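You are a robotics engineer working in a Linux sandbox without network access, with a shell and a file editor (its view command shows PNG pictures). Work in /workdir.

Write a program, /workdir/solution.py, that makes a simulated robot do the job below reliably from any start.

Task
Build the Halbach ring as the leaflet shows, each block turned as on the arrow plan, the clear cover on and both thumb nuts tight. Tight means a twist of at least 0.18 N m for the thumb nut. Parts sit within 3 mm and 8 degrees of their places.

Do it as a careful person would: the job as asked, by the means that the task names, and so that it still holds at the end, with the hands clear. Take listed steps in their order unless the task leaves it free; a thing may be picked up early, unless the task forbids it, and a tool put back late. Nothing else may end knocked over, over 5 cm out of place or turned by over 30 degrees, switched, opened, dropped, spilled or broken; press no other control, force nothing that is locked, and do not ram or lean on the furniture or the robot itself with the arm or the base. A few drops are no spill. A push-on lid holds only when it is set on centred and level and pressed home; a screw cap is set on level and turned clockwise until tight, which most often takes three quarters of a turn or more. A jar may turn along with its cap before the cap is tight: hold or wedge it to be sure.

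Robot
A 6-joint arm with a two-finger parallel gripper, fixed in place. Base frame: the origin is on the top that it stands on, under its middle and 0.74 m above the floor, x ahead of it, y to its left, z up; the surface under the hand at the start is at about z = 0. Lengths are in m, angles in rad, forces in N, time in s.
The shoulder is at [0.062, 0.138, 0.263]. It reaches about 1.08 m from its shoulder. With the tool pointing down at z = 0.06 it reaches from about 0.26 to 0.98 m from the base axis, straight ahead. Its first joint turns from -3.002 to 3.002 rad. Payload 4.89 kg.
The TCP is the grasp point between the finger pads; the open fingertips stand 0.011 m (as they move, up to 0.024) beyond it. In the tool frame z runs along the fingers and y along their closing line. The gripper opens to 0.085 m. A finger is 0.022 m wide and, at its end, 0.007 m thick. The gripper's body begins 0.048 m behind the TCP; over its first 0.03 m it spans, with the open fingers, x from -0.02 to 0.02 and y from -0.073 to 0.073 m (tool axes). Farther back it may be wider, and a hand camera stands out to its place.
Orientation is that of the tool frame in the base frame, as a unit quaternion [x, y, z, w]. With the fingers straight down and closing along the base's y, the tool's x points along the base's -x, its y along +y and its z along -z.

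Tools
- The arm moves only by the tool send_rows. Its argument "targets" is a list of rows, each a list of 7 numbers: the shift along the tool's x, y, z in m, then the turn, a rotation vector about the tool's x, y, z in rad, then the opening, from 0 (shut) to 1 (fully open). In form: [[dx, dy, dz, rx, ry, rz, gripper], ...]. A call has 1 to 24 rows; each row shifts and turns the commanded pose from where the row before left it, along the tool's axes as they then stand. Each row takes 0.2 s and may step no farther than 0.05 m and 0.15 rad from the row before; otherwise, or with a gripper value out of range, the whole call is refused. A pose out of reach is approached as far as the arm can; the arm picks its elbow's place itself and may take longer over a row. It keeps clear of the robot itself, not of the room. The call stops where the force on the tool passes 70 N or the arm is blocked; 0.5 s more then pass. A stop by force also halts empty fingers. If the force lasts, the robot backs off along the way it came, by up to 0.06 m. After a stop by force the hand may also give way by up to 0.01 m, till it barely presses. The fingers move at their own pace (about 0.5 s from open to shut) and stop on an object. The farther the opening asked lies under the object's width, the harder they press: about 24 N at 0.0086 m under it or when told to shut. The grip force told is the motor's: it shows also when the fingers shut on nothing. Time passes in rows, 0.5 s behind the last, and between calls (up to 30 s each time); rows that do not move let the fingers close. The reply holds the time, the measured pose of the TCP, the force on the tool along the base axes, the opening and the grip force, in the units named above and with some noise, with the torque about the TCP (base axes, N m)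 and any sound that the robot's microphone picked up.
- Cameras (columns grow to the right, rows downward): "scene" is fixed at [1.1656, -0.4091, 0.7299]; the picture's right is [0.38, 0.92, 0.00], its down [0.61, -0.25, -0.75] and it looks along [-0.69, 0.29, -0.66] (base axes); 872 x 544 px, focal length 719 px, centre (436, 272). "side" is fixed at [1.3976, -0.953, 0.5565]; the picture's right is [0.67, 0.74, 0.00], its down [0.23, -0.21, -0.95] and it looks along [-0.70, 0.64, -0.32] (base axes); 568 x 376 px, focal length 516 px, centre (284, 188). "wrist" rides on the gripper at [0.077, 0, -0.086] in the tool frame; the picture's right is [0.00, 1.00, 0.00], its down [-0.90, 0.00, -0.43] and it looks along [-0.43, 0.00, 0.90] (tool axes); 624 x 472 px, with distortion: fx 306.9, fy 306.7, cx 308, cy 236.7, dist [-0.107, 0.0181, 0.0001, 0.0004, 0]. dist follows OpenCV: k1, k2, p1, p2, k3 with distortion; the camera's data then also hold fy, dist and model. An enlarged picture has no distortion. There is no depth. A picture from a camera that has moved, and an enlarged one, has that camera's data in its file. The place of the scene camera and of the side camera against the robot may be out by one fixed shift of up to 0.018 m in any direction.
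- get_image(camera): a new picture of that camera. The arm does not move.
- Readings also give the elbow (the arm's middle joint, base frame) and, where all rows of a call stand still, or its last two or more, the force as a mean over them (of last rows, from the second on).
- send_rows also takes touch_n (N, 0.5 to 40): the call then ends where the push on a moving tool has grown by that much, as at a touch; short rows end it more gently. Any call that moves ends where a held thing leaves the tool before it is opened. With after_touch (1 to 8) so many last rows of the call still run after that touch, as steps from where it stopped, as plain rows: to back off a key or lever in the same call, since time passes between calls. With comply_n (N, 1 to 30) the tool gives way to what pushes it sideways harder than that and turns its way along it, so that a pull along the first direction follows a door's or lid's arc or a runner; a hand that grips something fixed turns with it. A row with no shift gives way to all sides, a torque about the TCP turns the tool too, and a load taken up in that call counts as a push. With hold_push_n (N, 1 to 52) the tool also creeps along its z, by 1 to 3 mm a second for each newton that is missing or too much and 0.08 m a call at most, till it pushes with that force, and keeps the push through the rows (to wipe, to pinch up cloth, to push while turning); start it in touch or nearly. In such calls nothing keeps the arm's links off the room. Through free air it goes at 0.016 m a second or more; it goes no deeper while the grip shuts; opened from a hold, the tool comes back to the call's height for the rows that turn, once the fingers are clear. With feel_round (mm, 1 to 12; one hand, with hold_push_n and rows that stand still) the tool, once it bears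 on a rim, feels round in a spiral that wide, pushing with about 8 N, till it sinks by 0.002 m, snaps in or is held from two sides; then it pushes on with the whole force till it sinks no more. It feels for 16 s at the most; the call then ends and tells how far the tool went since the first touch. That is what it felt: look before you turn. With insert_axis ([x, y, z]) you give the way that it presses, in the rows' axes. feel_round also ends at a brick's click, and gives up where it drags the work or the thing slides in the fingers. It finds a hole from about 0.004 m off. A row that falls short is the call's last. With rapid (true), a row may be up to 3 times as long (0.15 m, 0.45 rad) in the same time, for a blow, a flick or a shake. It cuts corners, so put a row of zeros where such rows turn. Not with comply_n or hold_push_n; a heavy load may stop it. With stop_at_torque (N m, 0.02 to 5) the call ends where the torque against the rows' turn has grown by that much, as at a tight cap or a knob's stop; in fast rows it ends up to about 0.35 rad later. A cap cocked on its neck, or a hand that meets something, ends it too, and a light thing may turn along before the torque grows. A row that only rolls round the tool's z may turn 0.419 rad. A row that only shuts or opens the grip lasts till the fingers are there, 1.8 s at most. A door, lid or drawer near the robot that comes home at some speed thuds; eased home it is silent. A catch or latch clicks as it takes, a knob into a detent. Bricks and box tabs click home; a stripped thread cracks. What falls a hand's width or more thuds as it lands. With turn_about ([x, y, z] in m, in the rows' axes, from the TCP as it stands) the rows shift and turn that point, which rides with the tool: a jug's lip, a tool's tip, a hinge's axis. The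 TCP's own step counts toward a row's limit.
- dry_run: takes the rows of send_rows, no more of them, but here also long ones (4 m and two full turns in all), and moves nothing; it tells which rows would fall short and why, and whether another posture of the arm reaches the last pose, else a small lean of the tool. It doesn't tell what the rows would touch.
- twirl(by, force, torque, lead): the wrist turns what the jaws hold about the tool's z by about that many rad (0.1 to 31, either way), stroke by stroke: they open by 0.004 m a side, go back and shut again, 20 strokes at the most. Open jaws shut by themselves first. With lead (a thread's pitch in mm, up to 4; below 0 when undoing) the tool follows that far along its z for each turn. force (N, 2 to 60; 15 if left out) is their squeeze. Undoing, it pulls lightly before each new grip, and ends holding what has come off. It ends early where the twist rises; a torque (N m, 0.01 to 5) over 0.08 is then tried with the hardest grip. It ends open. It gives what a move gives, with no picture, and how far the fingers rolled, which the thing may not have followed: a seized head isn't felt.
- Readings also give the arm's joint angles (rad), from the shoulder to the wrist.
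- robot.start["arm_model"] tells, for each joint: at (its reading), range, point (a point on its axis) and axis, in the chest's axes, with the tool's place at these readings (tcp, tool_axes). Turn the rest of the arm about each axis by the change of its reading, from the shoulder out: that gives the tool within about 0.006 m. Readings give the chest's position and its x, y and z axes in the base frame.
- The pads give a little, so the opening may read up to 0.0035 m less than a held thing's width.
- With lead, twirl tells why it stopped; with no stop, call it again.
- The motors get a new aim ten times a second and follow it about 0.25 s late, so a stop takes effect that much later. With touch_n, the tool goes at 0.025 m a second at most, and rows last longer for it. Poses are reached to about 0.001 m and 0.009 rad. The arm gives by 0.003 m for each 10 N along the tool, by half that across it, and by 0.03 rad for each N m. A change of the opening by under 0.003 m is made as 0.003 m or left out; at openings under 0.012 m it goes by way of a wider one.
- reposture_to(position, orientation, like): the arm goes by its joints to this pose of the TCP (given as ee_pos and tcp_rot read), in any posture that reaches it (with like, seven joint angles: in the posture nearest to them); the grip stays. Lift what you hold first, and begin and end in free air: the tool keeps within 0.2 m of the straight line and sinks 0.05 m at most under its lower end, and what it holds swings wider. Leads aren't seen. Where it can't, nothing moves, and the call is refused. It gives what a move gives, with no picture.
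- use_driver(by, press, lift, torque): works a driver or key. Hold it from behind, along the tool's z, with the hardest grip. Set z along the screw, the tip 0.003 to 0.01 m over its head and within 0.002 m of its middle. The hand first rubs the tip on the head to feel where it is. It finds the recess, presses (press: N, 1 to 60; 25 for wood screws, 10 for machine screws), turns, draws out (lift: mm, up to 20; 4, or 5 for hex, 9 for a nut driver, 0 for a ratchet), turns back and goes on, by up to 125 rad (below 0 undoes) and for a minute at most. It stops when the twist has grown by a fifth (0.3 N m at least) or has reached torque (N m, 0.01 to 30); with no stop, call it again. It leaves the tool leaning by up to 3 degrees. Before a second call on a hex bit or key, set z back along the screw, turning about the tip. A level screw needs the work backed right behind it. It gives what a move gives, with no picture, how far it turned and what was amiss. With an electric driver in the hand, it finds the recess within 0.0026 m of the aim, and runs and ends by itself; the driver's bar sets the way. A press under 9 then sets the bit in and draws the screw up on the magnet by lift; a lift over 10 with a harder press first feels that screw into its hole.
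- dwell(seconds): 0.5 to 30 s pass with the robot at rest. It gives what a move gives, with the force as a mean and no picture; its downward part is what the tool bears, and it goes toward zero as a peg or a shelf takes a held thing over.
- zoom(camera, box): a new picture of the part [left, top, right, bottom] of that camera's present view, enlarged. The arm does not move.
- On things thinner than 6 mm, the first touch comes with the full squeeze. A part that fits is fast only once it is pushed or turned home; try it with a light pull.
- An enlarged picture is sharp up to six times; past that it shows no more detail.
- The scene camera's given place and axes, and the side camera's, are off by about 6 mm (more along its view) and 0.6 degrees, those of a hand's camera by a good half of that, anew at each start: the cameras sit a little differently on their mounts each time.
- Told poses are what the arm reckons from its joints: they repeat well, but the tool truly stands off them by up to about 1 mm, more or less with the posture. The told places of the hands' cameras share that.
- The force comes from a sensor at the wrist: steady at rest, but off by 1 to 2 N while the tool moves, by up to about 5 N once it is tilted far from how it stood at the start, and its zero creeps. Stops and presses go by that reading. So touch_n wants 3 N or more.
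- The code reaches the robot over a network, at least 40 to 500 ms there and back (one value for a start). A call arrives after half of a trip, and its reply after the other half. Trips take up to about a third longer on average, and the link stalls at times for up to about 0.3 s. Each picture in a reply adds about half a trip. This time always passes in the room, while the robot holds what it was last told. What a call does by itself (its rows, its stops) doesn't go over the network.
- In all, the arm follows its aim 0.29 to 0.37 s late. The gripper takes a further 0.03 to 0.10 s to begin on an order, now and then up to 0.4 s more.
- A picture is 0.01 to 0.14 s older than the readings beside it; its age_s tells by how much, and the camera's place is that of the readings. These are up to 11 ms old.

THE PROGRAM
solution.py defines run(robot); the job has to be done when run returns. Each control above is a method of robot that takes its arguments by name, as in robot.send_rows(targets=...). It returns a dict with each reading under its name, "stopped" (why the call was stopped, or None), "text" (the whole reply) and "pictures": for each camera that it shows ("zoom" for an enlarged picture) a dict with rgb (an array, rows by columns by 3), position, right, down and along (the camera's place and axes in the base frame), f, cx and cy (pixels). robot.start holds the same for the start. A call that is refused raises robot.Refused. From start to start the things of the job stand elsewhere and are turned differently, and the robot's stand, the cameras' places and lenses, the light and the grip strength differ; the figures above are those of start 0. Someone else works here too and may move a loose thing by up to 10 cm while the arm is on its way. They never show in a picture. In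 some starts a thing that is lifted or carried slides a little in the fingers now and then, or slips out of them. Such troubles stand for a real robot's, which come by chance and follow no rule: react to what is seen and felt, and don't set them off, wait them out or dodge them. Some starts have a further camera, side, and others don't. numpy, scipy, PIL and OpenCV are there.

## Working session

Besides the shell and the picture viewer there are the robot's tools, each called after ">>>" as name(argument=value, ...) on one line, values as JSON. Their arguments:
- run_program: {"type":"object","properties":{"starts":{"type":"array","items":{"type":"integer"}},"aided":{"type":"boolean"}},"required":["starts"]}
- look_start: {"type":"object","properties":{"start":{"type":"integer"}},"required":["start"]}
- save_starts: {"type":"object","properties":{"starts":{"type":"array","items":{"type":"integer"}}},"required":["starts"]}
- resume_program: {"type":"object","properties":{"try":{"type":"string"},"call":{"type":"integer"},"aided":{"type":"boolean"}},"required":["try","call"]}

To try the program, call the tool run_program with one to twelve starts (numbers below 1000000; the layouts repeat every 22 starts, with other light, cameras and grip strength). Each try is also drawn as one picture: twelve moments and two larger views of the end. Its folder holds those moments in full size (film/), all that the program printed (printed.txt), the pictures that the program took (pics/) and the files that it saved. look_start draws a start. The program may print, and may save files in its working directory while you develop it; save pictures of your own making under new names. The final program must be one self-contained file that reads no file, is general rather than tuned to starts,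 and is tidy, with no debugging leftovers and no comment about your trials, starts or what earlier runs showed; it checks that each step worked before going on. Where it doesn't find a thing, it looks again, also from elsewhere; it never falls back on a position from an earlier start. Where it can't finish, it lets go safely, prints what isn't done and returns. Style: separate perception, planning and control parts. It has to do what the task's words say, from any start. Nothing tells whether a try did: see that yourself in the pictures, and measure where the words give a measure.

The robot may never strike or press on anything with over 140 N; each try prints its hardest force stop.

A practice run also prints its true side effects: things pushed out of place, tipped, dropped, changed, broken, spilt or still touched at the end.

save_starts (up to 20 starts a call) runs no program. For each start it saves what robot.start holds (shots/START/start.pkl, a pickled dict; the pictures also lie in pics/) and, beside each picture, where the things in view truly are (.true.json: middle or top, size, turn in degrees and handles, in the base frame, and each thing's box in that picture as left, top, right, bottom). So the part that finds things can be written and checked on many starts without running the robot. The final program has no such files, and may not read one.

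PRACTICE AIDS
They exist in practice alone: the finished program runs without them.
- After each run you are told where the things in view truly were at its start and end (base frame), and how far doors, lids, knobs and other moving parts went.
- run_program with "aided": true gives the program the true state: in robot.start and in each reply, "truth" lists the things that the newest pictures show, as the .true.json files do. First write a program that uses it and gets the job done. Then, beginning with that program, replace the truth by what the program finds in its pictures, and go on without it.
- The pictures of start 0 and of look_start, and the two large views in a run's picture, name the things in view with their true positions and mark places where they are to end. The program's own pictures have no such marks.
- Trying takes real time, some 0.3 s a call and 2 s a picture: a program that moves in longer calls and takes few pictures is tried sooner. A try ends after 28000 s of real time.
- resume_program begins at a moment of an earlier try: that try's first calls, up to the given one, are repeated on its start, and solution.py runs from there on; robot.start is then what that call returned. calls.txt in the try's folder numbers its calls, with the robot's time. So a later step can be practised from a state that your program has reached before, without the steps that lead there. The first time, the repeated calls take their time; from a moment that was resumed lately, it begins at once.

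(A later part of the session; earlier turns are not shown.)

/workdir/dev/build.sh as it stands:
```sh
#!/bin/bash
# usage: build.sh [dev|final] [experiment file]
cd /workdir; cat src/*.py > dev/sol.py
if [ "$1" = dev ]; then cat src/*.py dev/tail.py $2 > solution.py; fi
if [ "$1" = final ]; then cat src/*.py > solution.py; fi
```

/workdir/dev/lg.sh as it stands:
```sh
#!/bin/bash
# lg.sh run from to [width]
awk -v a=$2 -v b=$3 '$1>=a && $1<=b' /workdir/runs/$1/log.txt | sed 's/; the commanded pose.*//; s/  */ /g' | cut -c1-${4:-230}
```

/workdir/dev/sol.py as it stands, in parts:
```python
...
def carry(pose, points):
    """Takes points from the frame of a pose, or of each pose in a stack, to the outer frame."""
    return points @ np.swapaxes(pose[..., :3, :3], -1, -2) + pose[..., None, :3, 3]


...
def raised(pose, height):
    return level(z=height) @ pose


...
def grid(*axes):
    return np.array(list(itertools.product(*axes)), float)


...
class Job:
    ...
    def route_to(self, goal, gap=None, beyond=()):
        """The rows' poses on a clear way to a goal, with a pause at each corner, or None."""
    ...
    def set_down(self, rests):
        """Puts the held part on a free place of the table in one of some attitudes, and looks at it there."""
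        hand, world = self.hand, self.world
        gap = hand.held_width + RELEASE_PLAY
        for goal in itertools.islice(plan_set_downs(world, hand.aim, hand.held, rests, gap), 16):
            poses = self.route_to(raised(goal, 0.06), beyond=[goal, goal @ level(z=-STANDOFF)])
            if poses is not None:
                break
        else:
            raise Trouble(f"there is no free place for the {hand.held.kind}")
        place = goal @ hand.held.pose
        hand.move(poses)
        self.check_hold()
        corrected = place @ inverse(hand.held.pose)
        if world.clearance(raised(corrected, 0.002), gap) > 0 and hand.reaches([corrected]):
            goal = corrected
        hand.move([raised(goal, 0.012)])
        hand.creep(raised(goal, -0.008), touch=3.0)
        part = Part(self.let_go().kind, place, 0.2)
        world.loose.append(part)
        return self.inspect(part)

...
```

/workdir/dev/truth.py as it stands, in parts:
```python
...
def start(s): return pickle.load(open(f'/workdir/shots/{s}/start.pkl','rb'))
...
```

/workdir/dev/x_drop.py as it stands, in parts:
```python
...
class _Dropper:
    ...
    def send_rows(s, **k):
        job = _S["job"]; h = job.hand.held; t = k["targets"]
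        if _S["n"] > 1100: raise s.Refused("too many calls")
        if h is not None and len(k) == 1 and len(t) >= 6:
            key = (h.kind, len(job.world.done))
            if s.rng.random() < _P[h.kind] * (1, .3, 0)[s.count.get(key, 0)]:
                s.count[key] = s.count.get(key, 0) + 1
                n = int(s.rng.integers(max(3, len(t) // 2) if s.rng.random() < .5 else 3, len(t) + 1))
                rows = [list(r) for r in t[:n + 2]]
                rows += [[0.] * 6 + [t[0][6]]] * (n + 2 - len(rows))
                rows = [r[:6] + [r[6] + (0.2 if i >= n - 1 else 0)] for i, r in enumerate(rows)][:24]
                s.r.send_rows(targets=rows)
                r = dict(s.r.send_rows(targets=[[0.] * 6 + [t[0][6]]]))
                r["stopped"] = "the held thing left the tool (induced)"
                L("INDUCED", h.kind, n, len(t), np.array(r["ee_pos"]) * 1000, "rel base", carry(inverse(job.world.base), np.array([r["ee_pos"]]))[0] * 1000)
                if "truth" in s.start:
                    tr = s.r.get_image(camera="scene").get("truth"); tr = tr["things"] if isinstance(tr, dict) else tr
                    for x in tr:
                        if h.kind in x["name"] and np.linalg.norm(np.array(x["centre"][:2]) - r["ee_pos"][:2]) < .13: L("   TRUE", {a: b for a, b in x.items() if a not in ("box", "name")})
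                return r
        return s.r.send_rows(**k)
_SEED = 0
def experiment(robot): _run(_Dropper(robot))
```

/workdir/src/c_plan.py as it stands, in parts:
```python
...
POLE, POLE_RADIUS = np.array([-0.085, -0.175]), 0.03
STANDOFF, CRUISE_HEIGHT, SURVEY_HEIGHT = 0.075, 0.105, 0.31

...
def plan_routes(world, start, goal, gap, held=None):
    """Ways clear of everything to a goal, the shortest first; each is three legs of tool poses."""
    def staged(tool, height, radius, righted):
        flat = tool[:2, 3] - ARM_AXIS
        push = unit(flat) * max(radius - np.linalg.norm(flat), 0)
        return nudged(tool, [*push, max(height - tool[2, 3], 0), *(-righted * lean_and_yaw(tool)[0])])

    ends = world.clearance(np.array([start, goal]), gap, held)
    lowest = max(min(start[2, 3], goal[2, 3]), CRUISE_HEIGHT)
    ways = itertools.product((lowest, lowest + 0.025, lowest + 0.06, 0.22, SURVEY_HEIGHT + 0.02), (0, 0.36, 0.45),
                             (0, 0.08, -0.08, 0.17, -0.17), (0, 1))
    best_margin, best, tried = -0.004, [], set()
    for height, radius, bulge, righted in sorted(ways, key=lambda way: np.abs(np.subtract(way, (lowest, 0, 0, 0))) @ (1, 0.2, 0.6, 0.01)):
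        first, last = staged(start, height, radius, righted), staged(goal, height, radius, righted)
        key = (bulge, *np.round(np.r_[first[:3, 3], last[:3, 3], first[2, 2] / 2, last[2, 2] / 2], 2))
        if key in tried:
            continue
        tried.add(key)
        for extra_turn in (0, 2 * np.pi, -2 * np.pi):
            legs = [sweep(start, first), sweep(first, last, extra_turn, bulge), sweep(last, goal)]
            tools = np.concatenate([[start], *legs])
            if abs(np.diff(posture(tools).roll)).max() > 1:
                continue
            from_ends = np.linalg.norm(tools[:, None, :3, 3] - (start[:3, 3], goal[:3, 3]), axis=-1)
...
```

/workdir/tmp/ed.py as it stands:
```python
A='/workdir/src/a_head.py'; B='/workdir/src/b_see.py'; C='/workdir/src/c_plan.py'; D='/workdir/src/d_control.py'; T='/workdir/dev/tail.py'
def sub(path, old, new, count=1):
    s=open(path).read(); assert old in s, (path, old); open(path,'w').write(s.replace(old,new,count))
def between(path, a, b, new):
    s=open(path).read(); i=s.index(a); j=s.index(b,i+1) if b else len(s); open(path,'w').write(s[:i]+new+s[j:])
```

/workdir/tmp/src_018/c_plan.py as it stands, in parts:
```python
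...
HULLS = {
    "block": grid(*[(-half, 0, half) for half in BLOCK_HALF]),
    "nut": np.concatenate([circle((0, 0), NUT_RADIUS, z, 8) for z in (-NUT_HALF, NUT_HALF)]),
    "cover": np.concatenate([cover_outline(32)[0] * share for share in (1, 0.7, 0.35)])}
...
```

```bash
cd /workdir; grep "INDUCED\|TRUE\|PRINT" runs/022_start5/log.txt | sed 's/  */ /g' | cut -c1-200 | grep -A12 "INDUCED nut" | tail -22; n=$(grep "INDUCED nut" runs/022_start5/log.txt | tail -1 | awk '{print $1}'); dev/lg.sh 022_start5 $((n-6)) $((n+62)) 130 | grep -v "zoom\|TRUE"
```

```text
338 416 64 INDUCED nut 7 7 [ 383.1 -164.1 108.7] rel base [-93.66 0.06 108.7 ]
339 416 64 TRUE {'centre': [0.264, -0.115, 0.008], 'size': [0.026, 0.026, 0.016], 'yaw': 145.0, 'tilt': 0, 'foot_top_z': [0.0, 0.016]}
339 416 64 PRINT Setback: the nut slipped out of the fingers.
463 608 84 INDUCED nut 3 17 [ 237.7 -325.5 105.2] rel base [-276.89 -117.04 105.2 ]
464 608 84 TRUE {'centre': [0.235, -0.327, 0.008], 'size': [0.026, 0.026, 0.016], 'yaw': 22.0, 'tilt': 180, 'foot_top_z': [0.0, 0.016]}
464 608 84 PRINT Setback: the nut slipped out of the fingers.
485 632 90 INDUCED nut 14 24 [ 243.8 -299.3 104.6] rel base [-264.07 -94.09 104.6 ]
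486 632 90 PRINT Setback: the nut slipped out of the fingers.
557 733 94 PRINT Setback: no loose nut was found.
628 833 98 PRINT Setback: no loose nut was found.
698 930 101 PRINT Setback: no loose nut was found.
769 1028 105 PRINT Setback: no loose nut was found.
840 1126 110 PRINT Setback: no loose nut was found.
910 1224 114 PRINT Setback: no loose nut was found.
980 1320 119 PRINT Setback: no loose nut was found.
1051 1422 123 PRINT Setback: no loose nut was found.
1101 1493 134 PRINT Giving up: too many calls.
1102 1493 134 PRINT The hand could not be withdrawn: too many calls.
1102 1493 134 PRINT Not done: 1 nut(s) still to be fitted.
479 618 89 choose_grasp nut[235.3 -327.4 7.9 y-0.0 t180.0] -> (grasp[247.3 -320.4 23.1 y-150.0 t128.4]SHIFT[0.0 0.0 13.0 y180.0 t9
480 623 89 send_rows 2 [ 266.8 -309. 40. ] q7 -1.25 F [1.3, 0.2, -1.7] Tz -0.07 gap 0.0377 0.1 
481 625 89 send_rows 8 {'touch_n': 4.0} [ 247.8 -320.2 22.9] q7 -1.33 F [1.8, 0.2, -1.2] Tz -0.14 gap 0.0377 0.0 
482 626 89 send_rows 1 [ 247.6 -320.2 23.6] q7 -1.33 F [2.1, 0.4, 1.1] Tz -0.15 gap 0.0255 31.6 
482 626 89 > set_down (([0.0 0.0 13.0 y180.0 t90.0] 1))
484 631 90 send_rows 16 [ 243.6 -299.2 104.6] q7 0.23 F [0.2, -0.7, -1.9] Tz -0.09 gap 0.0316 0.1 heard: thud 
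485 632 90 send_rows 1 [ 243.8 -299.3 104.6] q7 0.23 F [0.5, -0.4, -1.8] Tz -0.09 gap 0.0148 0.2 
485 632 90 INDUCED nut 14 24 [ 243.8 -299.3 104.6] rel base [-264.07 -94.09 104.6 ]
486 632 90 get_image
486 632 90 PRINT Setback: the nut slipped out of the fingers.
486 632 90 > recover 
487 634 90 send_rows 1 [ 243.8 -299.3 104.6] q7 0.23 F [0.4, -0.6, -1.7] Tz -0.1 gap 0.0235 0.0 
489 635 90 send_rows 2 [ 276.1 -262. 161.7] q7 0.42 F [0.7, -0.7, -2.2] Tz -0.14 gap 0.0235 0.0 
491 637 90 send_rows 8 [ 256.3 -271.2 240.7] q7 0.61 F [0.1, -0.2, -0.7] Tz -0.03 gap 0.0853 0.1 
492 637 90 base fit [473.7 -138.4 -0.0 y15.4 t0.0] 0.69
492 637 90 track_base -> True
492 637 90 map 
492 637 90 > fit nut
492 637 90 > search_parts nut
493 637 90 get_image
493 637 90 find_base -> (0.9436 [458.2 -146.0 0.0 y15.3 t0.0])
493 637 90 map 
494 637 90 get_image
494 637 90 find_base -> (0.7805 [459.9 -153.4 0.0 y16.2 t0.0])
494 637 91 map 
496 641 91 send_rows 9 [ 435.7 -100. 310. ] q7 0.18 F [0.1, -0.5, -0.7] Tz 0.0 gap 0.0853 0.1 
497 641 91 map 
499 645 91 send_rows 17 [ 268.2 -138.1 309.3] q7 1.99 F [0.0, -0.5, -0.6] Tz -0.01 gap 0.0853 0.1 
500 645 91 map 
502 648 91 send_rows 9 [ 493.9 -348.7 309.5] q7 1.04 F [-0.3, -0.5, -0.8] Tz 0.0 gap 0.0853 0.1 
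503 648 91 map 
505 653 91 send_rows 17 [424.5 101.9 309.4] q7 -0.48 F [0.0, -0.6, -0.5] Tz -0.01 gap 0.0853 0.0 
506 653 91 map 
508 655 91 send_rows 8 [ 684.7 -118.1 309.2] q7 -0.00 F [-0.1, -0.3, -0.7] Tz -0.01 gap 0.0853 0.0 
509 655 91 map 
511 659 91 send_rows 14 [ 251.7 -360.1 309.3] q7 0.94 F [0.2, -0.8, -0.8] Tz -0.03 gap 0.0853 0.0 
512 659 91 map 
514 664 91 send_rows 15 [251.2 160. 309.2] q7 2.49 F [0.5, -0.2, -0.8] Tz -0.01 gap 0.0853 0.0 
515 664 91 map 
517 668 91 send_rows 16 [ 713.6 -348.4 308.7] q7 0.50 F [-0.3, -0.5, -0.5] Tz -0.02 gap 0.0853 0.2 
518 668 91 map 
520 672 91 send_rows 14 [696.2 84.2 309.4] q7 -0.86 F [0.0, -0.9, -0.4] Tz 0.0 gap 0.0853 0.0 
521 672 91 map 
523 678 92 send_rows 24 [ 280.7 -204.3 309.3] q7 1.31 F [0.5, -0.7, -0.4] Tz -0.01 gap 0.0853 0.1 
524 681 92 send_rows 10 [ 61.5 -246.2 309.6] q7 1.79 F [0.1, -0.5, -0.4] Tz -0.02 gap 0.0853 0.0 
525 681 92 map 
527 686 92 send_rows 17 [ 473.3 -505.8 309.4] q7 0.48 F [0.0, -0.3, -0.8] Tz 0.0 gap 0.0853 0.0 
528 686 92 map 
530 691 92 send_rows 20 [452.4 331.8 308.9] q7 -0.74 F [-0.3, -0.4, -0.8] Tz -0.01 gap 0.0853 0.0 
531 691 92 map 
533 695 92 send_rows 14 [852.3 -79.8 309.2] q7 0.12 F [-0.2, -0.5, -0.6] Tz -0.01 gap 0.0853 0.1 
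534 695 92 map 
536 700 92 send_rows 18 [ 159.1 -387.4 309.2] q7 0.70 F [-0.2, -0.7, -0.6] Tz -0.02 gap 0.0853 0.2 
537 700 92 map 
539 702 93 send_rows 4 [ 272.5 -517.7 309.2] q7 0.54 F [0.0, -0.3, -0.8] Tz 0.0 gap 0.0853 0.0 
540 702 93 map 
542 709 93 send_rows 24 [329.9 99.4 309.2] q7 -1.47 F [-0.1, -0.4, -0.7] Tz -0.01 gap 0.0853 0.0 
543 711 93 send_rows 10 [262.3 361.4 310. ] q7 -2.02 F [0.1, -0.6, -0.3] Tz 0.0 gap 0.0853 0.0 
544 711 93 map 
546 717 94 send_rows 24 [ 615.9 -392.7 309.3] q7 -0.20 F [-0.4, -0.4, -0.8] Tz 0.0 gap 0.0853 0.0 
547 719 94 send_rows 4 [ 674.2 -517.8 308.6] q7 0.32 F [-0.1, -0.5, -0.7] Tz -0.02 gap 0.0853 0.0 
```

View /workdir/runs/022_start5/film.png

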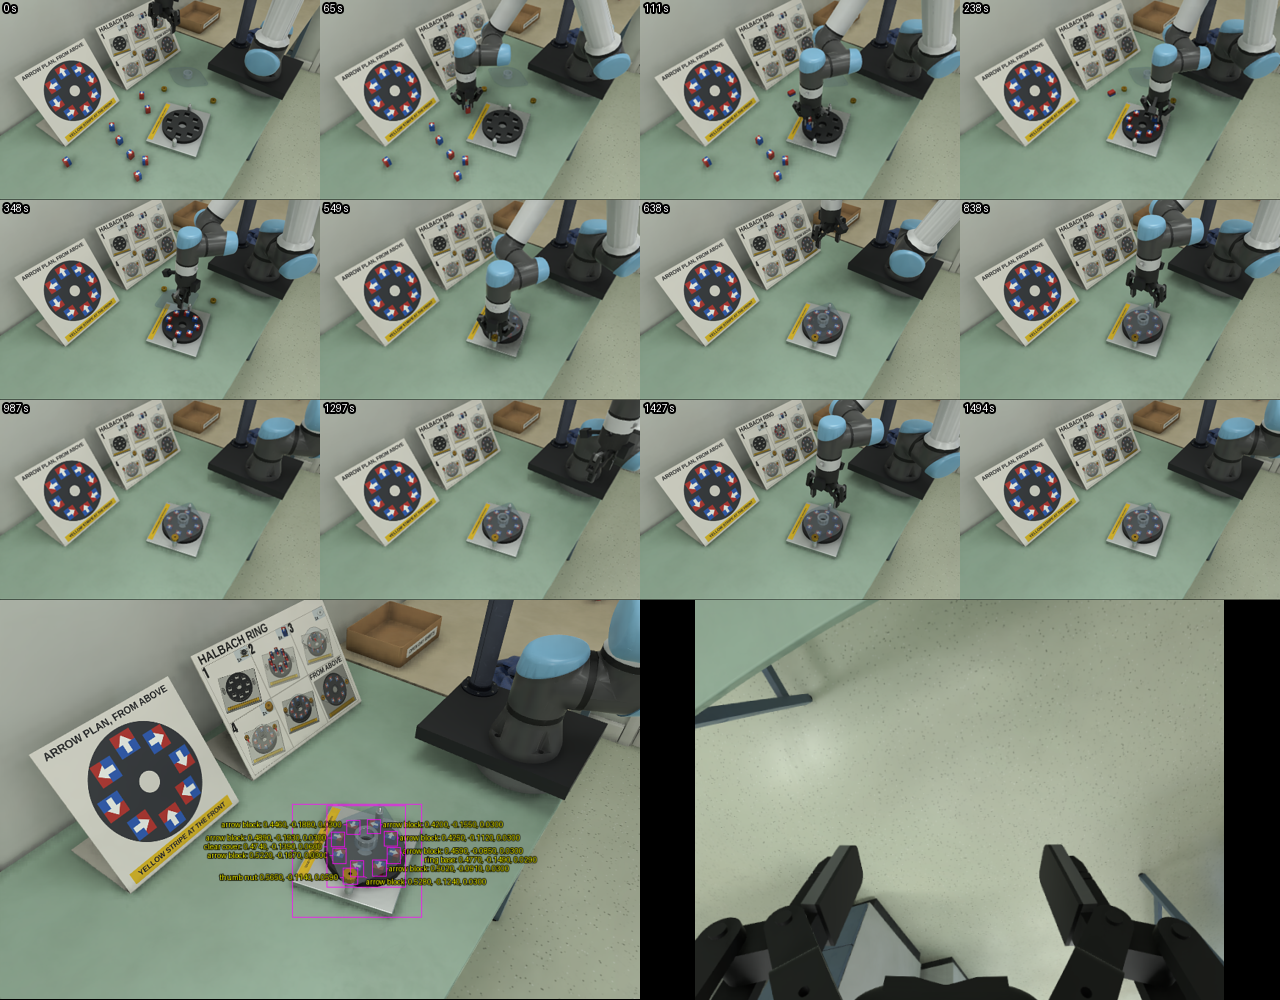

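```bash
cd /workdir/tmp && cat > e8.py <<'E'
from ed import *
between(C,'''    lowest = max(min(start[2, 3], goal[2, 3]), CRUISE_HEIGHT)''','''        first, last = staged''','''    lowest = max(min(start[2, 3], goal[2, 3]), CRUISE_HEIGHT)
    heights = [lowest, lowest + 0.025, lowest + 0.06, 0.22, SURVEY_HEIGHT + 0.02]
    if held is not None:
        heights.insert(0, start[2, 3] + CARRY_HEIGHT - carry(start @ held.pose, HULLS[held.kind])[:, 2].min())
    ways = grid(heights, (0, 0.36, 0.45), (0, 0.08, -0.08, 0.17, -0.17), (0, 1))
    best_margin, best, tried = -0.004, [], set()
    for height, radius, bulge, righted in ways[np.argsort(abs(ways - (heights[0], 0, 0, 0)) @ (1, 0.2, 0.6, 0.01))]:
''')
sub(C,'STANDOFF, CRUISE_HEIGHT, SURVEY_HEIGHT = 0.075, 0.105, 0.31','STANDOFF, CARRY_HEIGHT, CRUISE_HEIGHT, SURVEY_HEIGHT = 0.075, 0.045, 0.105, 0.31')
sub(D,'self.route_to(raised(goal, 0.06), beyond','self.route_to(raised(goal, CARRY_HEIGHT), beyond')
E
python3 e8.py; cd ..; sed -i 's/^_SEED = 0/_SEED = 1/; s/len(t) >= 6/len(t) >= 5/; s/if _S\["n"\] > 1100/if _S["n"] > 900/' dev/x_drop.py; dev/build.sh dev dev/x_drop.py; sed -n '/^def plan_routes/,/^def effort/p' src/c_plan.py
```

```text
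def plan_routes(world, start, goal, gap, held=None):
    """Ways clear of everything to a goal, the shortest first; each is three legs of tool poses."""
    def staged(tool, height, radius, righted):
        flat = tool[:2, 3] - ARM_AXIS
        push = unit(flat) * max(radius - np.linalg.norm(flat), 0)
        return nudged(tool, [*push, max(height - tool[2, 3], 0), *(-righted * lean_and_yaw(tool)[0])])

    ends = world.clearance(np.array([start, goal]), gap, held)
    lowest = max(min(start[2, 3], goal[2, 3]), CRUISE_HEIGHT)
    heights = [lowest, lowest + 0.025, lowest + 0.06, 0.22, SURVEY_HEIGHT + 0.02]
    if held is not None:
        heights.insert(0, start[2, 3] + CARRY_HEIGHT - carry(start @ held.pose, HULLS[held.kind])[:, 2].min())
    ways = grid(heights, (0, 0.36, 0.45), (0, 0.08, -0.08, 0.17, -0.17), (0, 1))
    best_margin, best, tried = -0.004, [], set()
    for height, radius, bulge, righted in ways[np.argsort(abs(ways - (heights[0], 0, 0, 0)) @ (1, 0.2, 0.6, 0.01))]:
        first, last = staged(start, height, radius, righted), staged(goal, height, radius, righted)
        key = (bulge, *np.round(np.r_[first[:3, 3], last[:3, 3], first[2, 2] / 2, last[2, 2] / 2], 2))
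        if key in tried:
            continue
        tried.add(key)
        for extra_turn in (0, 2 * np.pi, -2 * np.pi):
            legs = [sweep(start, first), sweep(first, last, extra_turn, bulge), sweep(last, goal)]
            tools = np.concatenate([[start], *legs])
            if abs(np.diff(posture(tools).roll)).max() > 1:
                continue
            from_ends = np.linalg.norm(tools[:, None, :3, 3] - (start[:3, 3], goal[:3, 3]), axis=-1)
            needed = np.minimum(0.01, (ends - 0.001 + 0.1 * np.maximum(from_ends - 0.04, 0)).min(1))
            margin = (world.clearance(tools, gap, held) - needed).min()
            if margin >= 0:
                yield legs
            elif margin > best_margin:
                best_margin, best = margin, [legs]
    yield from best


def effort(start, tools):
```

>>> run_program(starts=[2,4,8,10,13,14,15,16], aided=true)

```text
start 2: the program ran to its end; ended at 889 s after 905 calls; force stops 0; side effects: ring block6 is still touched; picture: runs/023_start2/film.png
truly, at the start (base frame, m): ring base middle [0.27, -0.504, 0.029], turned -90.0 degrees; arrow block middle [-0.001, -0.368, 0.016], turned -86.0 degrees; arrow block middle [0.18, -0.126, 0.016], turned 51.0 degrees; arrow block middle [0.232, -0.263, 0.016], turned 136.0 degrees; arrow block middle [0.346, -0.311, 0.016], turned -17.0 degrees; arrow block middle [0.076, -0.468, 0.016], turned 164.0 degrees; arrow block middle [0.366, -0.247, 0.016], turned 61.0 degrees; arrow block middle [0.081, -0.29, 0.016], turned 76.0 degrees; arrow block middle [0.233, -0.191, 0.016], turned 170.0 degrees; clear cover middle [0.209, -0.779, 0.014], turned 3.0 degrees; thumb nut middle [0.114, -0.658, 0.008], turned 124.0 degrees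; thumb nut middle [0.084, -0.516, 0.008], turned -86.0 degrees; arrow plan middle [0.504, -0.232, 0.133], turned -90.0 degrees
truly, at the end (base frame, m): ring base middle [0.27, -0.504, 0.029], turned -90.0 degrees; arrow block middle [-0.001, -0.368, 0.016], turned -86.0 degrees; arrow block middle [0.18, -0.126, 0.016], turned 51.0 degrees; arrow block middle [0.24, -0.544, 0.03], turned 0.0 degrees; arrow block middle [0.319, -0.464, 0.03], turned 0.0 degrees; arrow block middle [0.24, -0.465, 0.03], turned 180.0 degrees; arrow block middle [0.279, -0.448, 0.03], turned 90.0 degrees; arrow block middle [0.278, -0.267, 0.022], turned -15.0 degrees; arrow block middle [0.319, -0.544, 0.03], turned -180.0 degrees; clear cover middle [0.209, -0.779, 0.014], turned 3.0 degrees; thumb nut middle [0.114, -0.658, 0.008], turned 124.0 degrees; thumb nut middle [0.084, -0.516, 0.008], turned -86.0 degrees; arrow plan middle [0.504, -0.232, 0.133], turned -90.0 degrees
4x the block slipped out of the fingers. | 1x no block could be taken. | 1x Giving up: too many calls. | 1x The hand could not be withdrawn: too many calls. | 1x Not done: 3 block(s), 1 cover(s), 2 nut(s) still to be fitted.
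JUDGE blocks ok 5/8 worst [337.5 105. ] cover [287.7] nuts [(183.7, 0.008), (218.5, 0.008)]

start 4: the program ran to its end; ended at 617 s after 432 calls; force stops 0; side effects: none; picture: runs/023_start4/film.png
truly, at the start (base frame, m): ring base middle [0.511, 0.13, 0.029], turned -141.0 degrees; arrow block middle [0.692, 0.32, 0.016], turned -151.0 degrees; arrow block middle [0.628, 0.336, 0.016], turned 166.0 degrees; arrow block middle [0.459, 0.316, 0.016], turned 93.0 degrees; arrow block middle [0.679, 0.26, 0.016], turned -171.0 degrees; arrow block middle [0.473, 0.395, 0.016], turned -127.0 degrees; arrow block middle [0.758, 0.368, 0.016], turned 163.0 degrees; arrow block middle [0.403, 0.013, 0.016], turned -177.0 degrees; arrow block middle [0.718, 0.409, 0.016], turned 103.0 degrees; clear cover middle [0.349, -0.093, 0.014], turned -43.0 degrees; thumb nut middle [0.211, -0.135, 0.008], turned -92.0 degrees; thumb nut middle [0.337, 0.187, 0.008], turned 31.0 degrees
truly, at the end (base frame, m): ring base middle [0.511, 0.132, 0.029], turned -141.0 degrees; arrow block middle [0.462, 0.129, 0.03], turned -51.0 degrees; arrow block middle [0.511, 0.068, 0.03], turned 128.0 degrees; arrow block middle [0.523, 0.179, 0.03], turned 129.0 degrees; arrow block middle [0.482, 0.167, 0.03], turned -141.0 degrees; arrow block middle [0.552, 0.08, 0.03], turned -142.0 degrees; arrow block middle [0.474, 0.088, 0.03], turned 38.0 degrees; arrow block middle [0.573, 0.117, 0.03], turned -52.0 degrees; arrow block middle [0.561, 0.159, 0.03], turned 38.0 degrees; clear cover middle [0.517, 0.123, 0.06], turned 39.0 degrees; thumb nut middle [0.591, 0.182, 0.059], turned 8.0 degrees; thumb nut middle [0.444, 0.065, 0.059], turned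 160.0 degrees; arrow plan middle [0.872, 0.119, 0.133], turned -155.0 degrees
1x the block slipped out of the fingers. | 1x the block has slid too far in the fingers. | 1x the cover slipped out of the fingers. | 1x The ring is built and both nuts are tight.
JUDGE blocks ok 8/8 worst [1.4 1. ] cover [1.3] nuts [(1.5, 0.059), (0.3, 0.059)]

start 8: the program ran to its end; ended at 779 s after 549 calls; force stops 0; side effects: none; picture: runs/023_start8/film.png
truly, at the start (base frame, m): ring base middle [0.538, -0.163, 0.029], turned 172.0 degrees; arrow block middle [0.78, 0.048, 0.016], turned -100.0 degrees; arrow block middle [0.527, 0.025, 0.016], turned -70.0 degrees; arrow block middle [0.652, 0.091, 0.016], turned 62.0 degrees; arrow block middle [0.394, -0.312, 0.016], turned -131.0 degrees; arrow block middle [0.541, -0.323, 0.016], turned -68.0 degrees; arrow block middle [0.861, -0.11, 0.016], turned 81.0 degrees; arrow block middle [0.699, -0.164, 0.016], turned 69.0 degrees; arrow block middle [0.754, -0.122, 0.016], turned 56.0 degrees; clear cover middle [0.288, -0.152, 0.014], turned -69.0 degrees; thumb nut middle [0.145, -0.23, 0.008], turned -143.0 degrees; thumb nut middle [0.078, -0.283, 0.008], turned 134.0 degrees; arrow plan middle [0.811, -0.44, 0.133], turned -177.0 degrees; leaflet middle [0.321, -0.471, 0.133], turned -179.0 degrees
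truly, at the end (base frame, m): ring base middle [0.538, -0.163, 0.029], turned 172.0 degrees; arrow block middle [0.545, -0.118, 0.03], turned 172.0 degrees; arrow block middle [0.528, -0.228, 0.03], turned 172.0 degrees; arrow block middle [0.481, -0.165, 0.03], turned -8.0 degrees; arrow block middle [0.569, -0.218, 0.03], turned -99.0 degrees; arrow block middle [0.503, -0.128, 0.03], turned -99.0 degrees; arrow block middle [0.491, -0.205, 0.03], turned 82.0 degrees; arrow block middle [0.591, -0.181, 0.03], turned -8.0 degrees; arrow block middle [0.581, -0.14, 0.03], turned 82.0 degrees; clear cover middle [0.537, -0.173, 0.06], turned -8.0 degrees; thumb nut middle [0.443, -0.159, 0.059], turned 4.0 degrees; thumb nut middle [0.629, -0.186, 0.059], turned 179.0 degrees; arrow plan middle [0.811, -0.44, 0.133], turned -177.0 degrees; leaflet middle [0.321, -0.471, 0.133], turned -179.0 degrees
3x the block slipped out of the fingers. | 2x the cover slipped out of the fingers. | 3x the nut slipped out of the fingers. | 1x The ring is built and both nuts are tight.
JUDGE blocks ok 8/8 worst [1.8 1. ] cover [0.4] nuts [(1.0, 0.059), (0.7, 0.059)]

start 10: the program ran to its end; ended at 689 s after 514 calls; force stops 0; side effects: none; picture: runs/023_start10/film.png
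truly, at the start (base frame, m): ring base middle [0.473, -0.248, 0.029], turned -180.0 degrees; arrow block middle [0.486, -0.029, 0.016], turned -145.0 degrees; arrow block middle [0.868, -0.313, 0.016], turned -47.0 degrees; arrow block middle [0.706, -0.048, 0.016], turned 8.0 degrees; arrow block middle [0.642, -0.099, 0.016], turned 158.0 degrees; arrow block middle [0.82, -0.1, 0.016], turned -7.0 degrees; arrow block middle [0.641, -0.301, 0.016], turned 154.0 degrees; arrow block middle [0.702, -0.378, 0.016], turned -129.0 degrees; arrow block middle [0.861, -0.174, 0.016], turned -19.0 degrees; clear cover middle [0.242, -0.212, 0.014], turned -93.0 degrees; thumb nut middle [0.365, -0.045, 0.008], turned 136.0 degrees; thumb nut middle [0.11, -0.332, 0.008], turned 97.0 degrees
truly, at the end (base frame, m): ring base middle [0.473, -0.248, 0.029], turned -180.0 degrees; arrow block middle [0.434, -0.297, 0.03], turned 90.0 degrees; arrow block middle [0.513, -0.218, 0.03], turned 90.0 degrees; arrow block middle [0.417, -0.258, 0.03], turned 0.0 degrees; arrow block middle [0.473, -0.314, 0.03], turned -180.0 degrees; arrow block middle [0.529, -0.258, 0.03], turned 0.0 degrees; arrow block middle [0.473, -0.202, 0.03], turned -180.0 degrees; arrow block middle [0.513, -0.297, 0.03], turned -90.0 degrees; arrow block middle [0.434, -0.218, 0.03], turned -90.0 degrees; clear cover middle [0.473, -0.258, 0.06], turned 0.0 degrees; thumb nut middle [0.379, -0.258, 0.059], turned -173.0 degrees; thumb nut middle [0.567, -0.258, 0.059], turned -75.0 degrees; arrow plan middle [0.688, -0.51, 0.133], turned -179.0 degrees; leaflet middle [0.279, -0.514, 0.133], turned 179.0 degrees
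2x the block slipped out of the fingers. | 1x the cover slipped out of the fingers. | 1x the fingers closed to 0.016 m, which is not the nut's width. | 2x the nut slipped out of the fingers. | 1x The ring is built and both nuts are tight.
JUDGE blocks ok 8/8 worst [0.8 0. ] cover [0.0] nuts [(0.0, 0.059), (0.0, 0.059)]

start 13: the program ran to its end; ended at 769 s after 648 calls; force stops 0; side effects: none; picture: runs/023_start13/film.png
truly, at the start (base frame, m): ring base middle [0.433, -0.252, 0.029], turned 31.0 degrees; arrow block middle [0.544, -0.117, 0.016], turned 14.0 degrees; arrow block middle [0.241, -0.044, 0.016], turned 81.0 degrees; arrow block middle [0.516, -0.068, 0.016], turned -90.0 degrees; arrow block middle [0.497, 0.056, 0.016], turned -75.0 degrees; arrow block middle [0.335, 0.035, 0.016], turned 118.0 degrees; arrow block middle [0.36, 0.083, 0.016], turned -67.0 degrees; arrow block middle [0.574, -0.038, 0.016], turned -75.0 degrees; arrow block middle [0.248, -0.107, 0.016], turned 95.0 degrees; clear cover middle [0.758, -0.408, 0.014], turned -57.0 degrees; thumb nut middle [0.508, -0.414, 0.008], turned -105.0 degrees; thumb nut middle [0.68, -0.135, 0.008], turned 125.0 degrees
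truly, at the end (base frame, m): ring base middle [0.433, -0.252, 0.029], turned 31.0 degrees; arrow block middle [0.414, -0.297, 0.03], turned -60.0 degrees; arrow block middle [0.399, -0.195, 0.03], turned 31.0 degrees; arrow block middle [0.475, -0.215, 0.03], turned -149.0 degrees; arrow block middle [0.374, -0.23, 0.03], turned 121.0 degrees; arrow block middle [0.482, -0.257, 0.03], turned 121.0 degrees; arrow block middle [0.38, -0.272, 0.03], turned -149.0 degrees; arrow block middle [0.441, -0.189, 0.03], turned -59.0 degrees; arrow block middle [0.456, -0.292, 0.03], turned 31.0 degrees; clear cover middle [0.428, -0.243, 0.06], turned 31.0 degrees; thumb nut middle [0.347, -0.291, 0.059], turned -46.0 degrees; thumb nut middle [0.508, -0.195, 0.059], turned 91.0 degrees
1x the fingers closed to 0.010 m, which is not the block's width. | 5x the block slipped out of the fingers. | 1x the cover slipped out of the fingers. | 3x the nut slipped out of the fingers. | 1x The ring is built and both nuts are tight.
JUDGE blocks ok 8/8 worst [0.9 1. ] cover [0.5] nuts [(0.9, 0.059), (0.4, 0.059)]

start 14: the program ran to its end; ended at 861 s after 911 calls; force stops 0; side effects: none; picture: runs/023_start14/film.png
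truly, at the start (base frame, m): ring base middle [0.497, -0.334, 0.029], turned 1.0 degrees; arrow block middle [0.682, -0.316, 0.016], turned 119.0 degrees; arrow block middle [0.666, -0.242, 0.016], turned -143.0 degrees; arrow block middle [0.792, -0.058, 0.016], turned 98.0 degrees; arrow block middle [0.468, -0.165, 0.016], turned -177.0 degrees; arrow block middle [0.91, -0.16, 0.016], turned -75.0 degrees; arrow block middle [0.772, -0.274, 0.016], turned 176.0 degrees; arrow block middle [0.34, -0.243, 0.016], turned -62.0 degrees; arrow block middle [0.82, -0.299, 0.016], turned 89.0 degrees; clear cover middle [0.224, -0.228, 0.014], turned -94.0 degrees; thumb nut middle [0.065, -0.299, 0.008], turned 125.0 degrees; thumb nut middle [0.446, -0.117, 0.008], turned -148.0 degrees
truly, at the end (base frame, m): ring base middle [0.497, -0.334, 0.029], turned 1.0 degrees; arrow block middle [0.498, -0.38, 0.03], turned 2.0 degrees; arrow block middle [0.552, -0.323, 0.03], turned -178.0 degrees; arrow block middle [0.538, -0.363, 0.03], turned 92.0 degrees; arrow block middle [0.441, -0.326, 0.03], turned -178.0 degrees; arrow block middle [0.535, -0.284, 0.03], turned -89.0 degrees; arrow block middle [0.456, -0.285, 0.03], turned 92.0 degrees; arrow block middle [0.319, -0.388, 0.01], turned -90.0 degrees; arrow block middle [0.495, -0.269, 0.03], turned 2.0 degrees; clear cover middle [0.224, -0.228, 0.014], turned -94.0 degrees; thumb nut middle [0.065, -0.299, 0.008], turned 125.0 degrees; thumb nut middle [0.446, -0.117, 0.008], turned -148.0 degrees; leaflet middle [0.269, -0.57, 0.133], turned 179.0 degrees; arrow plan middle [0.677, -0.561, 0.133], turned -179.0 degrees
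3x the block slipped out of the fingers. | 1x no block could be taken. | 1x Giving up: too many calls. | 1x The hand could not be withdrawn: too many calls. | 1x Not done: 1 block(s), 1 cover(s), 2 nut(s) still to be fitted.
JUDGE blocks ok 7/8 worst [138.6  89. ] cover [292.9] nuts [(342.7, 0.008), (219.1, 0.008)]

start 15: the program ran to its end; ended at 677 s after 476 calls; force stops 0; side effects: none; picture: runs/023_start15/film.png
truly, at the start (base frame, m): ring base middle [0.509, -0.277, 0.029], turned 176.0 degrees; arrow block middle [0.726, -0.212, 0.016], turned 42.0 degrees; arrow block middle [0.802, -0.374, 0.016], turned -87.0 degrees; arrow block middle [0.687, -0.285, 0.016], turned -23.0 degrees; arrow block middle [0.582, -0.075, 0.016], turned 176.0 degrees; arrow block middle [0.629, 0.004, 0.016], turned -144.0 degrees; arrow block middle [0.792, -0.305, 0.016], turned -157.0 degrees; arrow block middle [0.712, -0.095, 0.016], turned -159.0 degrees; arrow block middle [0.442, -0.049, 0.016], turned -27.0 degrees; clear cover middle [0.276, -0.28, 0.014], turned -92.0 degrees; thumb nut middle [0.352, -0.097, 0.008], turned -170.0 degrees; thumb nut middle [0.165, -0.244, 0.008], turned 50.0 degrees; leaflet middle [0.306, -0.524, 0.133], turned -179.0 degrees; arrow plan middle [0.726, -0.507, 0.133], turned 177.0 degrees
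truly, at the end (base frame, m): ring base middle [0.508, -0.277, 0.029], turned 176.0 degrees; arrow block middle [0.563, -0.292, 0.03], turned -4.0 degrees; arrow block middle [0.451, -0.283, 0.03], turned -4.0 degrees; arrow block middle [0.47, -0.245, 0.03], turned -94.0 degrees; arrow block middle [0.512, -0.231, 0.03], turned 176.0 degrees; arrow block middle [0.549, -0.251, 0.03], turned 86.0 degrees; arrow block middle [0.503, -0.343, 0.03], turned 176.0 degrees; arrow block middle [0.465, -0.324, 0.03], turned 86.0 degrees; arrow block middle [0.543, -0.33, 0.03], turned -95.0 degrees; clear cover middle [0.507, -0.287, 0.06], turned -4.0 degrees; thumb nut middle [0.413, -0.28, 0.059], turned -34.0 degrees; thumb nut middle [0.601, -0.294, 0.059], turned 108.0 degrees; arrow plan middle [0.726, -0.507, 0.133], turned 177.0 degrees; leaflet middle [0.306, -0.524, 0.133], turned -179.0 degrees
4x the block slipped out of the fingers. | 1x the block has slid too far in the fingers. | 1x the cover slipped out of the fingers. | 1x The ring is built and both nuts are tight.
JUDGE blocks ok 8/8 worst [1.3 1. ] cover [0.3] nuts [(0.7, 0.059), (0.5, 0.059)]

start 16: the program ran to its end; ended at 884 s after 655 calls; force stops 0; side effects: none; picture: runs/023_start16/film.png
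truly, at the start (base frame, m): ring base middle [0.54, 0.082, 0.029], turned -138.0 degrees; arrow block middle [0.67, 0.232, 0.016], turned -64.0 degrees; arrow block middle [0.571, 0.265, 0.016], turned 123.0 degrees; arrow block middle [0.765, 0.203, 0.016], turned 30.0 degrees; arrow block middle [0.402, 0.271, 0.016], turned 89.0 degrees; arrow block middle [0.797, 0.419, 0.016], turned -148.0 degrees; arrow block middle [0.543, 0.317, 0.016], turned 145.0 degrees; arrow block middle [0.762, 0.351, 0.016], turned -157.0 degrees; arrow block middle [0.378, 0.313, 0.016], turned 66.0 degrees; clear cover middle [0.335, -0.054, 0.014], turned -47.0 degrees; thumb nut middle [0.335, 0.116, 0.008], turned 114.0 degrees; thumb nut middle [0.319, -0.261, 0.008], turned -62.0 degrees
truly, at the end (base frame, m): ring base middle [0.54, 0.083, 0.029], turned -138.0 degrees; arrow block middle [0.603, 0.072, 0.03], turned -48.0 degrees; arrow block middle [0.549, 0.131, 0.03], turned 132.0 degrees; arrow block middle [0.491, 0.078, 0.03], turned -48.0 degrees; arrow block middle [0.505, 0.038, 0.03], turned 42.0 degrees; arrow block middle [0.584, 0.034, 0.03], turned -138.0 degrees; arrow block middle [0.544, 0.019, 0.03], turned 132.0 degrees; arrow block middle [0.509, 0.116, 0.03], turned -138.0 degrees; arrow block middle [0.588, 0.113, 0.03], turned 42.0 degrees; clear cover middle [0.547, 0.076, 0.06], turned 42.0 degrees; thumb nut middle [0.477, 0.012, 0.059], turned 78.0 degrees; thumb nut middle [0.617, 0.138, 0.059], turned -53.0 degrees; leaflet middle [0.597, -0.222, 0.133], turned -135.0 degrees; arrow plan middle [0.834, 0.078, 0.133], turned -135.0 degrees
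5x the block slipped out of the fingers. | 4x the nut slipped out of the fingers. | 1x The ring is built and both nuts are tight.
JUDGE blocks ok 8/8 worst [1.2 0. ] cover [0.5] nuts [(0.7, 0.059), (0.7, 0.059)]
```

```bash
cd /workdir; for s in 2 14; do n=$(grep "INDUCED" runs/023_start$s/log.txt | tail -1 | awk '{print $1}'); echo == $s $n; grep PRINT runs/023_start$s/log.txt | cut -c1-90 | tail -6;  dev/lg.sh 023_start$s $((n)) $((n+110)) 150 | grep -v "zoom\|TRUE\|send_rows\|map\|base fit\|track_b" | head -36; done
```

```text
== 2 228
229   297   43 PRINT Setback: the block slipped out of the fingers.
294   381   58 PRINT Setback: the block slipped out of the fingers.
624   658  107 PRINT Setback: no block could be taken.
901   887  152 PRINT Giving up: too many calls.
902   887  152 PRINT The hand could not be withdrawn: too many calls.
902   887  152 PRINT Not done: 3 block(s), 1 cover(s), 2 nut(s) still to be fitted.
228 297 43 INDUCED block 13 15 [ 332.2 -303. 71.9] rel base [-201.63 52.59 71.9 ]
229 297 43 get_image
229 297 43 PRINT Setback: the block slipped out of the fingers.
229 297 43 > recover 
235 302 46 > fit block
236 302 47 choose_grasp block[332.2 -281.1 10.0 y-2.9 t90.0] -> (grasp[331.4 -296.5 24.5 y87.1 t138.7]SHIFT[0.0 0.0 16.0 y0.0 t0.0] n8)
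239 308 48 measure_loose block[332.7 -278.3 10.0 y-2.9 t90.0] [332.2 -281.1 10.0 y-2.9 t90.0] -> (block[332.8 -280.5 10.0 y-4.8 t90.0] 0.7143)
240 308 48 choose_grasp block[332.8 -280.5 10.0 y-4.8 t90.0] -> (grasp[331.6 -295.8 24.5 y85.2 t138.7]SHIFT[0.0 0.0 16.0 y0.0 t0.0] n5)
243 316 48 > set_down (([0.0 0.0 16.0 y0.0 t0.0] 0))
244 316 48 dry would fall short: row 16, 17 (row 16: the arm would meet the robot's body; short by 0.032 m and 0.0 rad; another posture of the arm rea
245 316 48 dry would fall short: row 16, 17 (row 16: the arm would meet the robot's body; short by 0.032 m and 0.0 rad; another posture of the arm rea
246 316 48 dry would fall short: row 18, 19 (row 18: the arm would meet the robot's body; short by 0.032 m and 0.0 rad; another posture of the arm rea
247 316 49 dry would fall short: row 16, 17 (row 16: the arm would meet the robot's body; short by 0.028 m and 0.0 rad; another posture of the arm rea
248 316 49 dry would fall short: row 17, 18 (row 17: the arm would meet the robot's body; short by 0.028 m and 0.0 rad; another posture of the arm rea
249 316 49 dry would fall short: row 18, 19 (row 18: the arm would meet the robot's body; short by 0.028 m and 0.0 rad; another posture of the arm rea
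252 322 49 measure_held block[2.0 0.0 21.0 y90.0 t131.2] -> ([1.7 -0.0 22.0 y89.7 t130.2] 0.6786)
260 328 50 measure_loose block[332.9 -228.0 16.0 y-17.9 t0.0] [332.8 -230.5 16.0 y-15.0 t0.0] -> (block[332.4 -231.0 16.0 y-14.7 t0.0] 0.5952)
260 328 50 set_down -> block[332.4 -231.0 16.0 y-14.7 t0.0]
261 328 50 choose_grasp block[332.4 -231.0 16.0 y-14.7 t0.0] -> (grasp[332.4 -231.0 43.2 y75.3 t180.0] n9)
264 333 51 measure_loose block[332.6 -230.5 16.0 y-17.9 t180.0] [332.4 -231.0 16.0 y-14.7 t0.0] -> (block[333.1 -230.2 15.9 y-14.7 t180.0] 0.9643)
265 333 52 choose_grasp block[333.1 -230.2 15.9 y-14.7 t180.0] -> (grasp[337.0 -215.3 24.4 y75.3 t138.7]SHIFT[0.0 0.0 10.0 y0.0 t90.0] n8)
268 338 52 measure_loose block[333.5 -228.8 16.0 y-20.7 t0.0] [333.1 -230.2 15.9 y-14.7 t180.0] -> (block[332.6 -231.0 16.1 y-15.4 t180.0] 0.7143)
269 338 53 choose_grasp block[332.6 -231.0 16.1 y-15.4 t180.0] -> (grasp[336.7 -216.2 24.6 y74.6 t138.7]SHIFT[0.0 0.0 10.0 y0.0 t90.0] n5)
272 346 53 > set_down (([0.0 0.0 10.0 y0.0 t90.0] 1))
275 350 54 measure_held block[-5.9 0.0 16.5 y90.0 t41.3] -> ([-6.6 0.4 18.6 y89.8 t40.2] 0.8571)
283 357 55 measure_loose block[307.9 -279.0 10.0 y-46.4 t90.0] [307.7 -280.4 10.0 y-45.0 t90.0] -> (block[307.3 -280.1 10.1 y-45.7 t89.9] 0.8393)
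283 357 55 set_down -> block[307.3 -280.1 10.1 y-45.7 t89.9]
284 357 56 choose_grasp block[307.3 -280.1 10.1 y-45.7 t89.9] -> (grasp[315.4 -272.2 24.6 y-135.7 t138.7]SHIFT[0.0 0.0 16.0 y0.0 t0.0] n29)
288 367 57 measure_loose block[306.7 -280.7 10.0 y-46.4 t90.0] [307.3 -280.1 10.1 y-45.7 t89.9] -> (block[307.9 -280.0 10.0 y-45.3 t90.0] 0.9167)
289 367 58 choose_grasp block[307.9 -280.0 10.0 y-45.3 t90.0] -> (grasp[315.9 -272.1 24.5 y-135.3 t138.7]SHIFT[0.0 0.0 16.0 y0.0 t0.0] n5)
292 375 58 > set_down (([0.0 0.0 16.0 y0.0 t0.0] 0))
294 381 58 PRINT Setback: the block slipped out of the fingers.
294 381 58 > recover 
300 386 59 > fit block
301 386 60 choose_grasp block[236.7 -222.1 16.0 y118.6 t0.0] -> (grasp[236.7 -222.3 29.9 y118.6 t169.7]SHIFT[0.0 0.0 16.0 y0.0 t0.0] n9)
304 392 62 measure_loose block[238.1 -222.6 10.0 y120.0 t90.0] [236.7 -222.1 16.0 y118.6 t0.0] -> (block[237.5 -222.2 10.0 y118.4 t90.0] 0.8929)
== 14 190
116   152   20 PRINT Setback: the block slipped out of the fingers.
191   251   26 PRINT Setback: the block slipped out of the fingers.
567   578   80 PRINT Setback: no block could be taken.
908   855  127 PRINT Giving up: too many calls.
908   855  127 PRINT The hand could not be withdrawn: too many calls.
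908   855  127 PRINT Not done: 1 block(s), 1 cover(s), 2 nut(s) still to be fitted.
190 251 26 INDUCED block 6 13 [ 731.5 -219.2 100. ] rel base [239.16 98.78 100. ]
191 251 26 get_image
191 251 26 PRINT Setback: the block slipped out of the fingers.
191 251 26 > recover 
197 255 28 > fit block
198 255 28 choose_grasp block[874.8 -175.7 16.0 y13.6 t0.0] -> (grasp[874.8 -175.7 43.3 y13.6 t180.0] n4)
201 260 28 measure_loose block[875.2 -177.2 16.0 y13.6 t0.0] [874.8 -175.7 16.0 y13.6 t0.0] -> (block[875.7 -176.7 16.0 y13.1 t0.0] 1)
202 260 28 choose_grasp block[875.7 -176.7 16.0 y13.1 t0.0] -> (grasp[875.7 -176.7 43.3 y13.1 t180.0] ([875.7 -176.7 118.3 y13.1 t180.0]))
209 270 28 measure_held block[0.0 0.0 27.3 y0.0 t180.0] -> ([-1.9 0.1 29.5 y-0.2 t178.4] 0.7976)
209 270 28 > lower_onto [534.3 -284.5 30.0 y1.8 t0.0]
212 275 29 lower_onto -> [535.4 -284.3 59.5 y1.6 t178.4]
212 275 29 > press_home [535.4 -284.3 59.5 y1.6 t178.4]
213 281 29 press_home -> True
217 284 29 measure_seated block [534.3 -284.5 30.0 y1.8 t0.0] [496.0 -325.3 0.0 y1.8 t0.0] -> ([534.7 -284.1 30.1 y1.8 t0.2] True)
217 284 29 is_seated block 1 -> True
217 284 29 > fit block
218 284 29 choose_grasp block[338.4 -370.9 16.0 y-1.4 t0.0] -> (grasp[338.4 -370.9 43.3 y-1.4 t180.0] n5)
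221 287 30 measure_loose block[313.4 -375.2 10.0 y-2.9 t90.0] [338.4 -370.9 16.0 y-1.4 t0.0] -> (block[313.2 -375.0 10.1 y-3.4 t90.0] 0.8036)
222 287 31 dry would fall short: row 15 (row 15: the arm would meet the robot's body; short by 0.026 m and 0.0 rad; no clear posture reaches the last 
223 287 31 dry would fall short: row 19 (row 19: the arm would meet the robot's body; short by 0.026 m and 0.0 rad; no clear posture reaches the last 
224 287 31 dry would fall short: row 18 (row 18: the arm would meet the robot's body; short by 0.026 m and 0.0 rad; no clear posture reaches the last 
225 287 31 dry would fall short: row 19 (row 19: the arm would meet the robot's body; short by 0.026 m and 0.0 rad; no clear posture reaches the last 
226 287 31 dry would fall short: row 15 (row 15: the arm would meet the robot's body; short by 0.026 m and 0.0 rad; no clear posture reaches the last 
227 287 31 dry would fall short: row 21 (row 21: the arm would meet the robot's body; short by 0.027 m and 0.0 rad; no clear posture reaches the last 
228 287 31 dry would fall short: row 18, 19 (row 18: the arm would meet the robot's body; short by 0.008 m and 0.0 rad; no clear posture reaches the l
229 287 31 dry would fall short: row 15 (row 15: the arm would meet the robot's body; short by 0.075 m and 0.035 rad; no clear posture reaches the las
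230 287 31 dry would fall short: row 20, 21 (row 20: the arm would meet the robot's body; short by 0.009 m and 0.0 rad; no clear posture reaches the l
231 287 31 choose_grasp block[313.2 -375.0 10.1 y-3.4 t90.0] -> (grasp[313.2 -375.0 29.2 y-3.4 t180.0]SHIFT[0.0 0.0 10.0 y0.0 t90.0] ([313.2 -375.0 10
234 294 32 measure_loose block[313.9 -374.9 10.0 y-4.3 t90.0] [313.2 -375.0 10.1 y-3.4 t90.0] -> (block[313.5 -374.6 10.1 y-3.4 t90.0] 0.8571)
235 294 33 dry would fall short: row 16 (row 16: the arm would meet the robot's body; short by 0.027 m and 0.0 rad; no clear posture reaches the last 
236 294 33 dry would fall short: row 20 (row 20: the arm would meet the robot's body; short by 0.026 m and 0.0 rad; no clear posture reaches the last 
237 294 33 dry would fall short: row 19 (row 19: the arm would meet the robot's body; short by 0.027 m and 0.0 rad; no clear posture reaches the last 
238 294 33 dry would fall short: row 19 (row 19: the arm would meet the robot's body; short by 0.026 m and 0.0 rad; no clear posture reaches the last 
239 294 33 dry would fall short: row 15 (row 15: the arm would meet the robot's body; short by 0.026 m and 0.0 rad; no clear posture reaches the last 
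240 294 33 dry would fall short: row 21 (row 21: the arm would meet the robot's body; short by 0.027 m and 0.0 rad; no clear posture reaches the last 
241 294 33 dry would fall short: row 18, 19 (row 18: the arm would meet the robot's body; short by 0.008 m and 0.0 rad; no clear posture reaches the l
```

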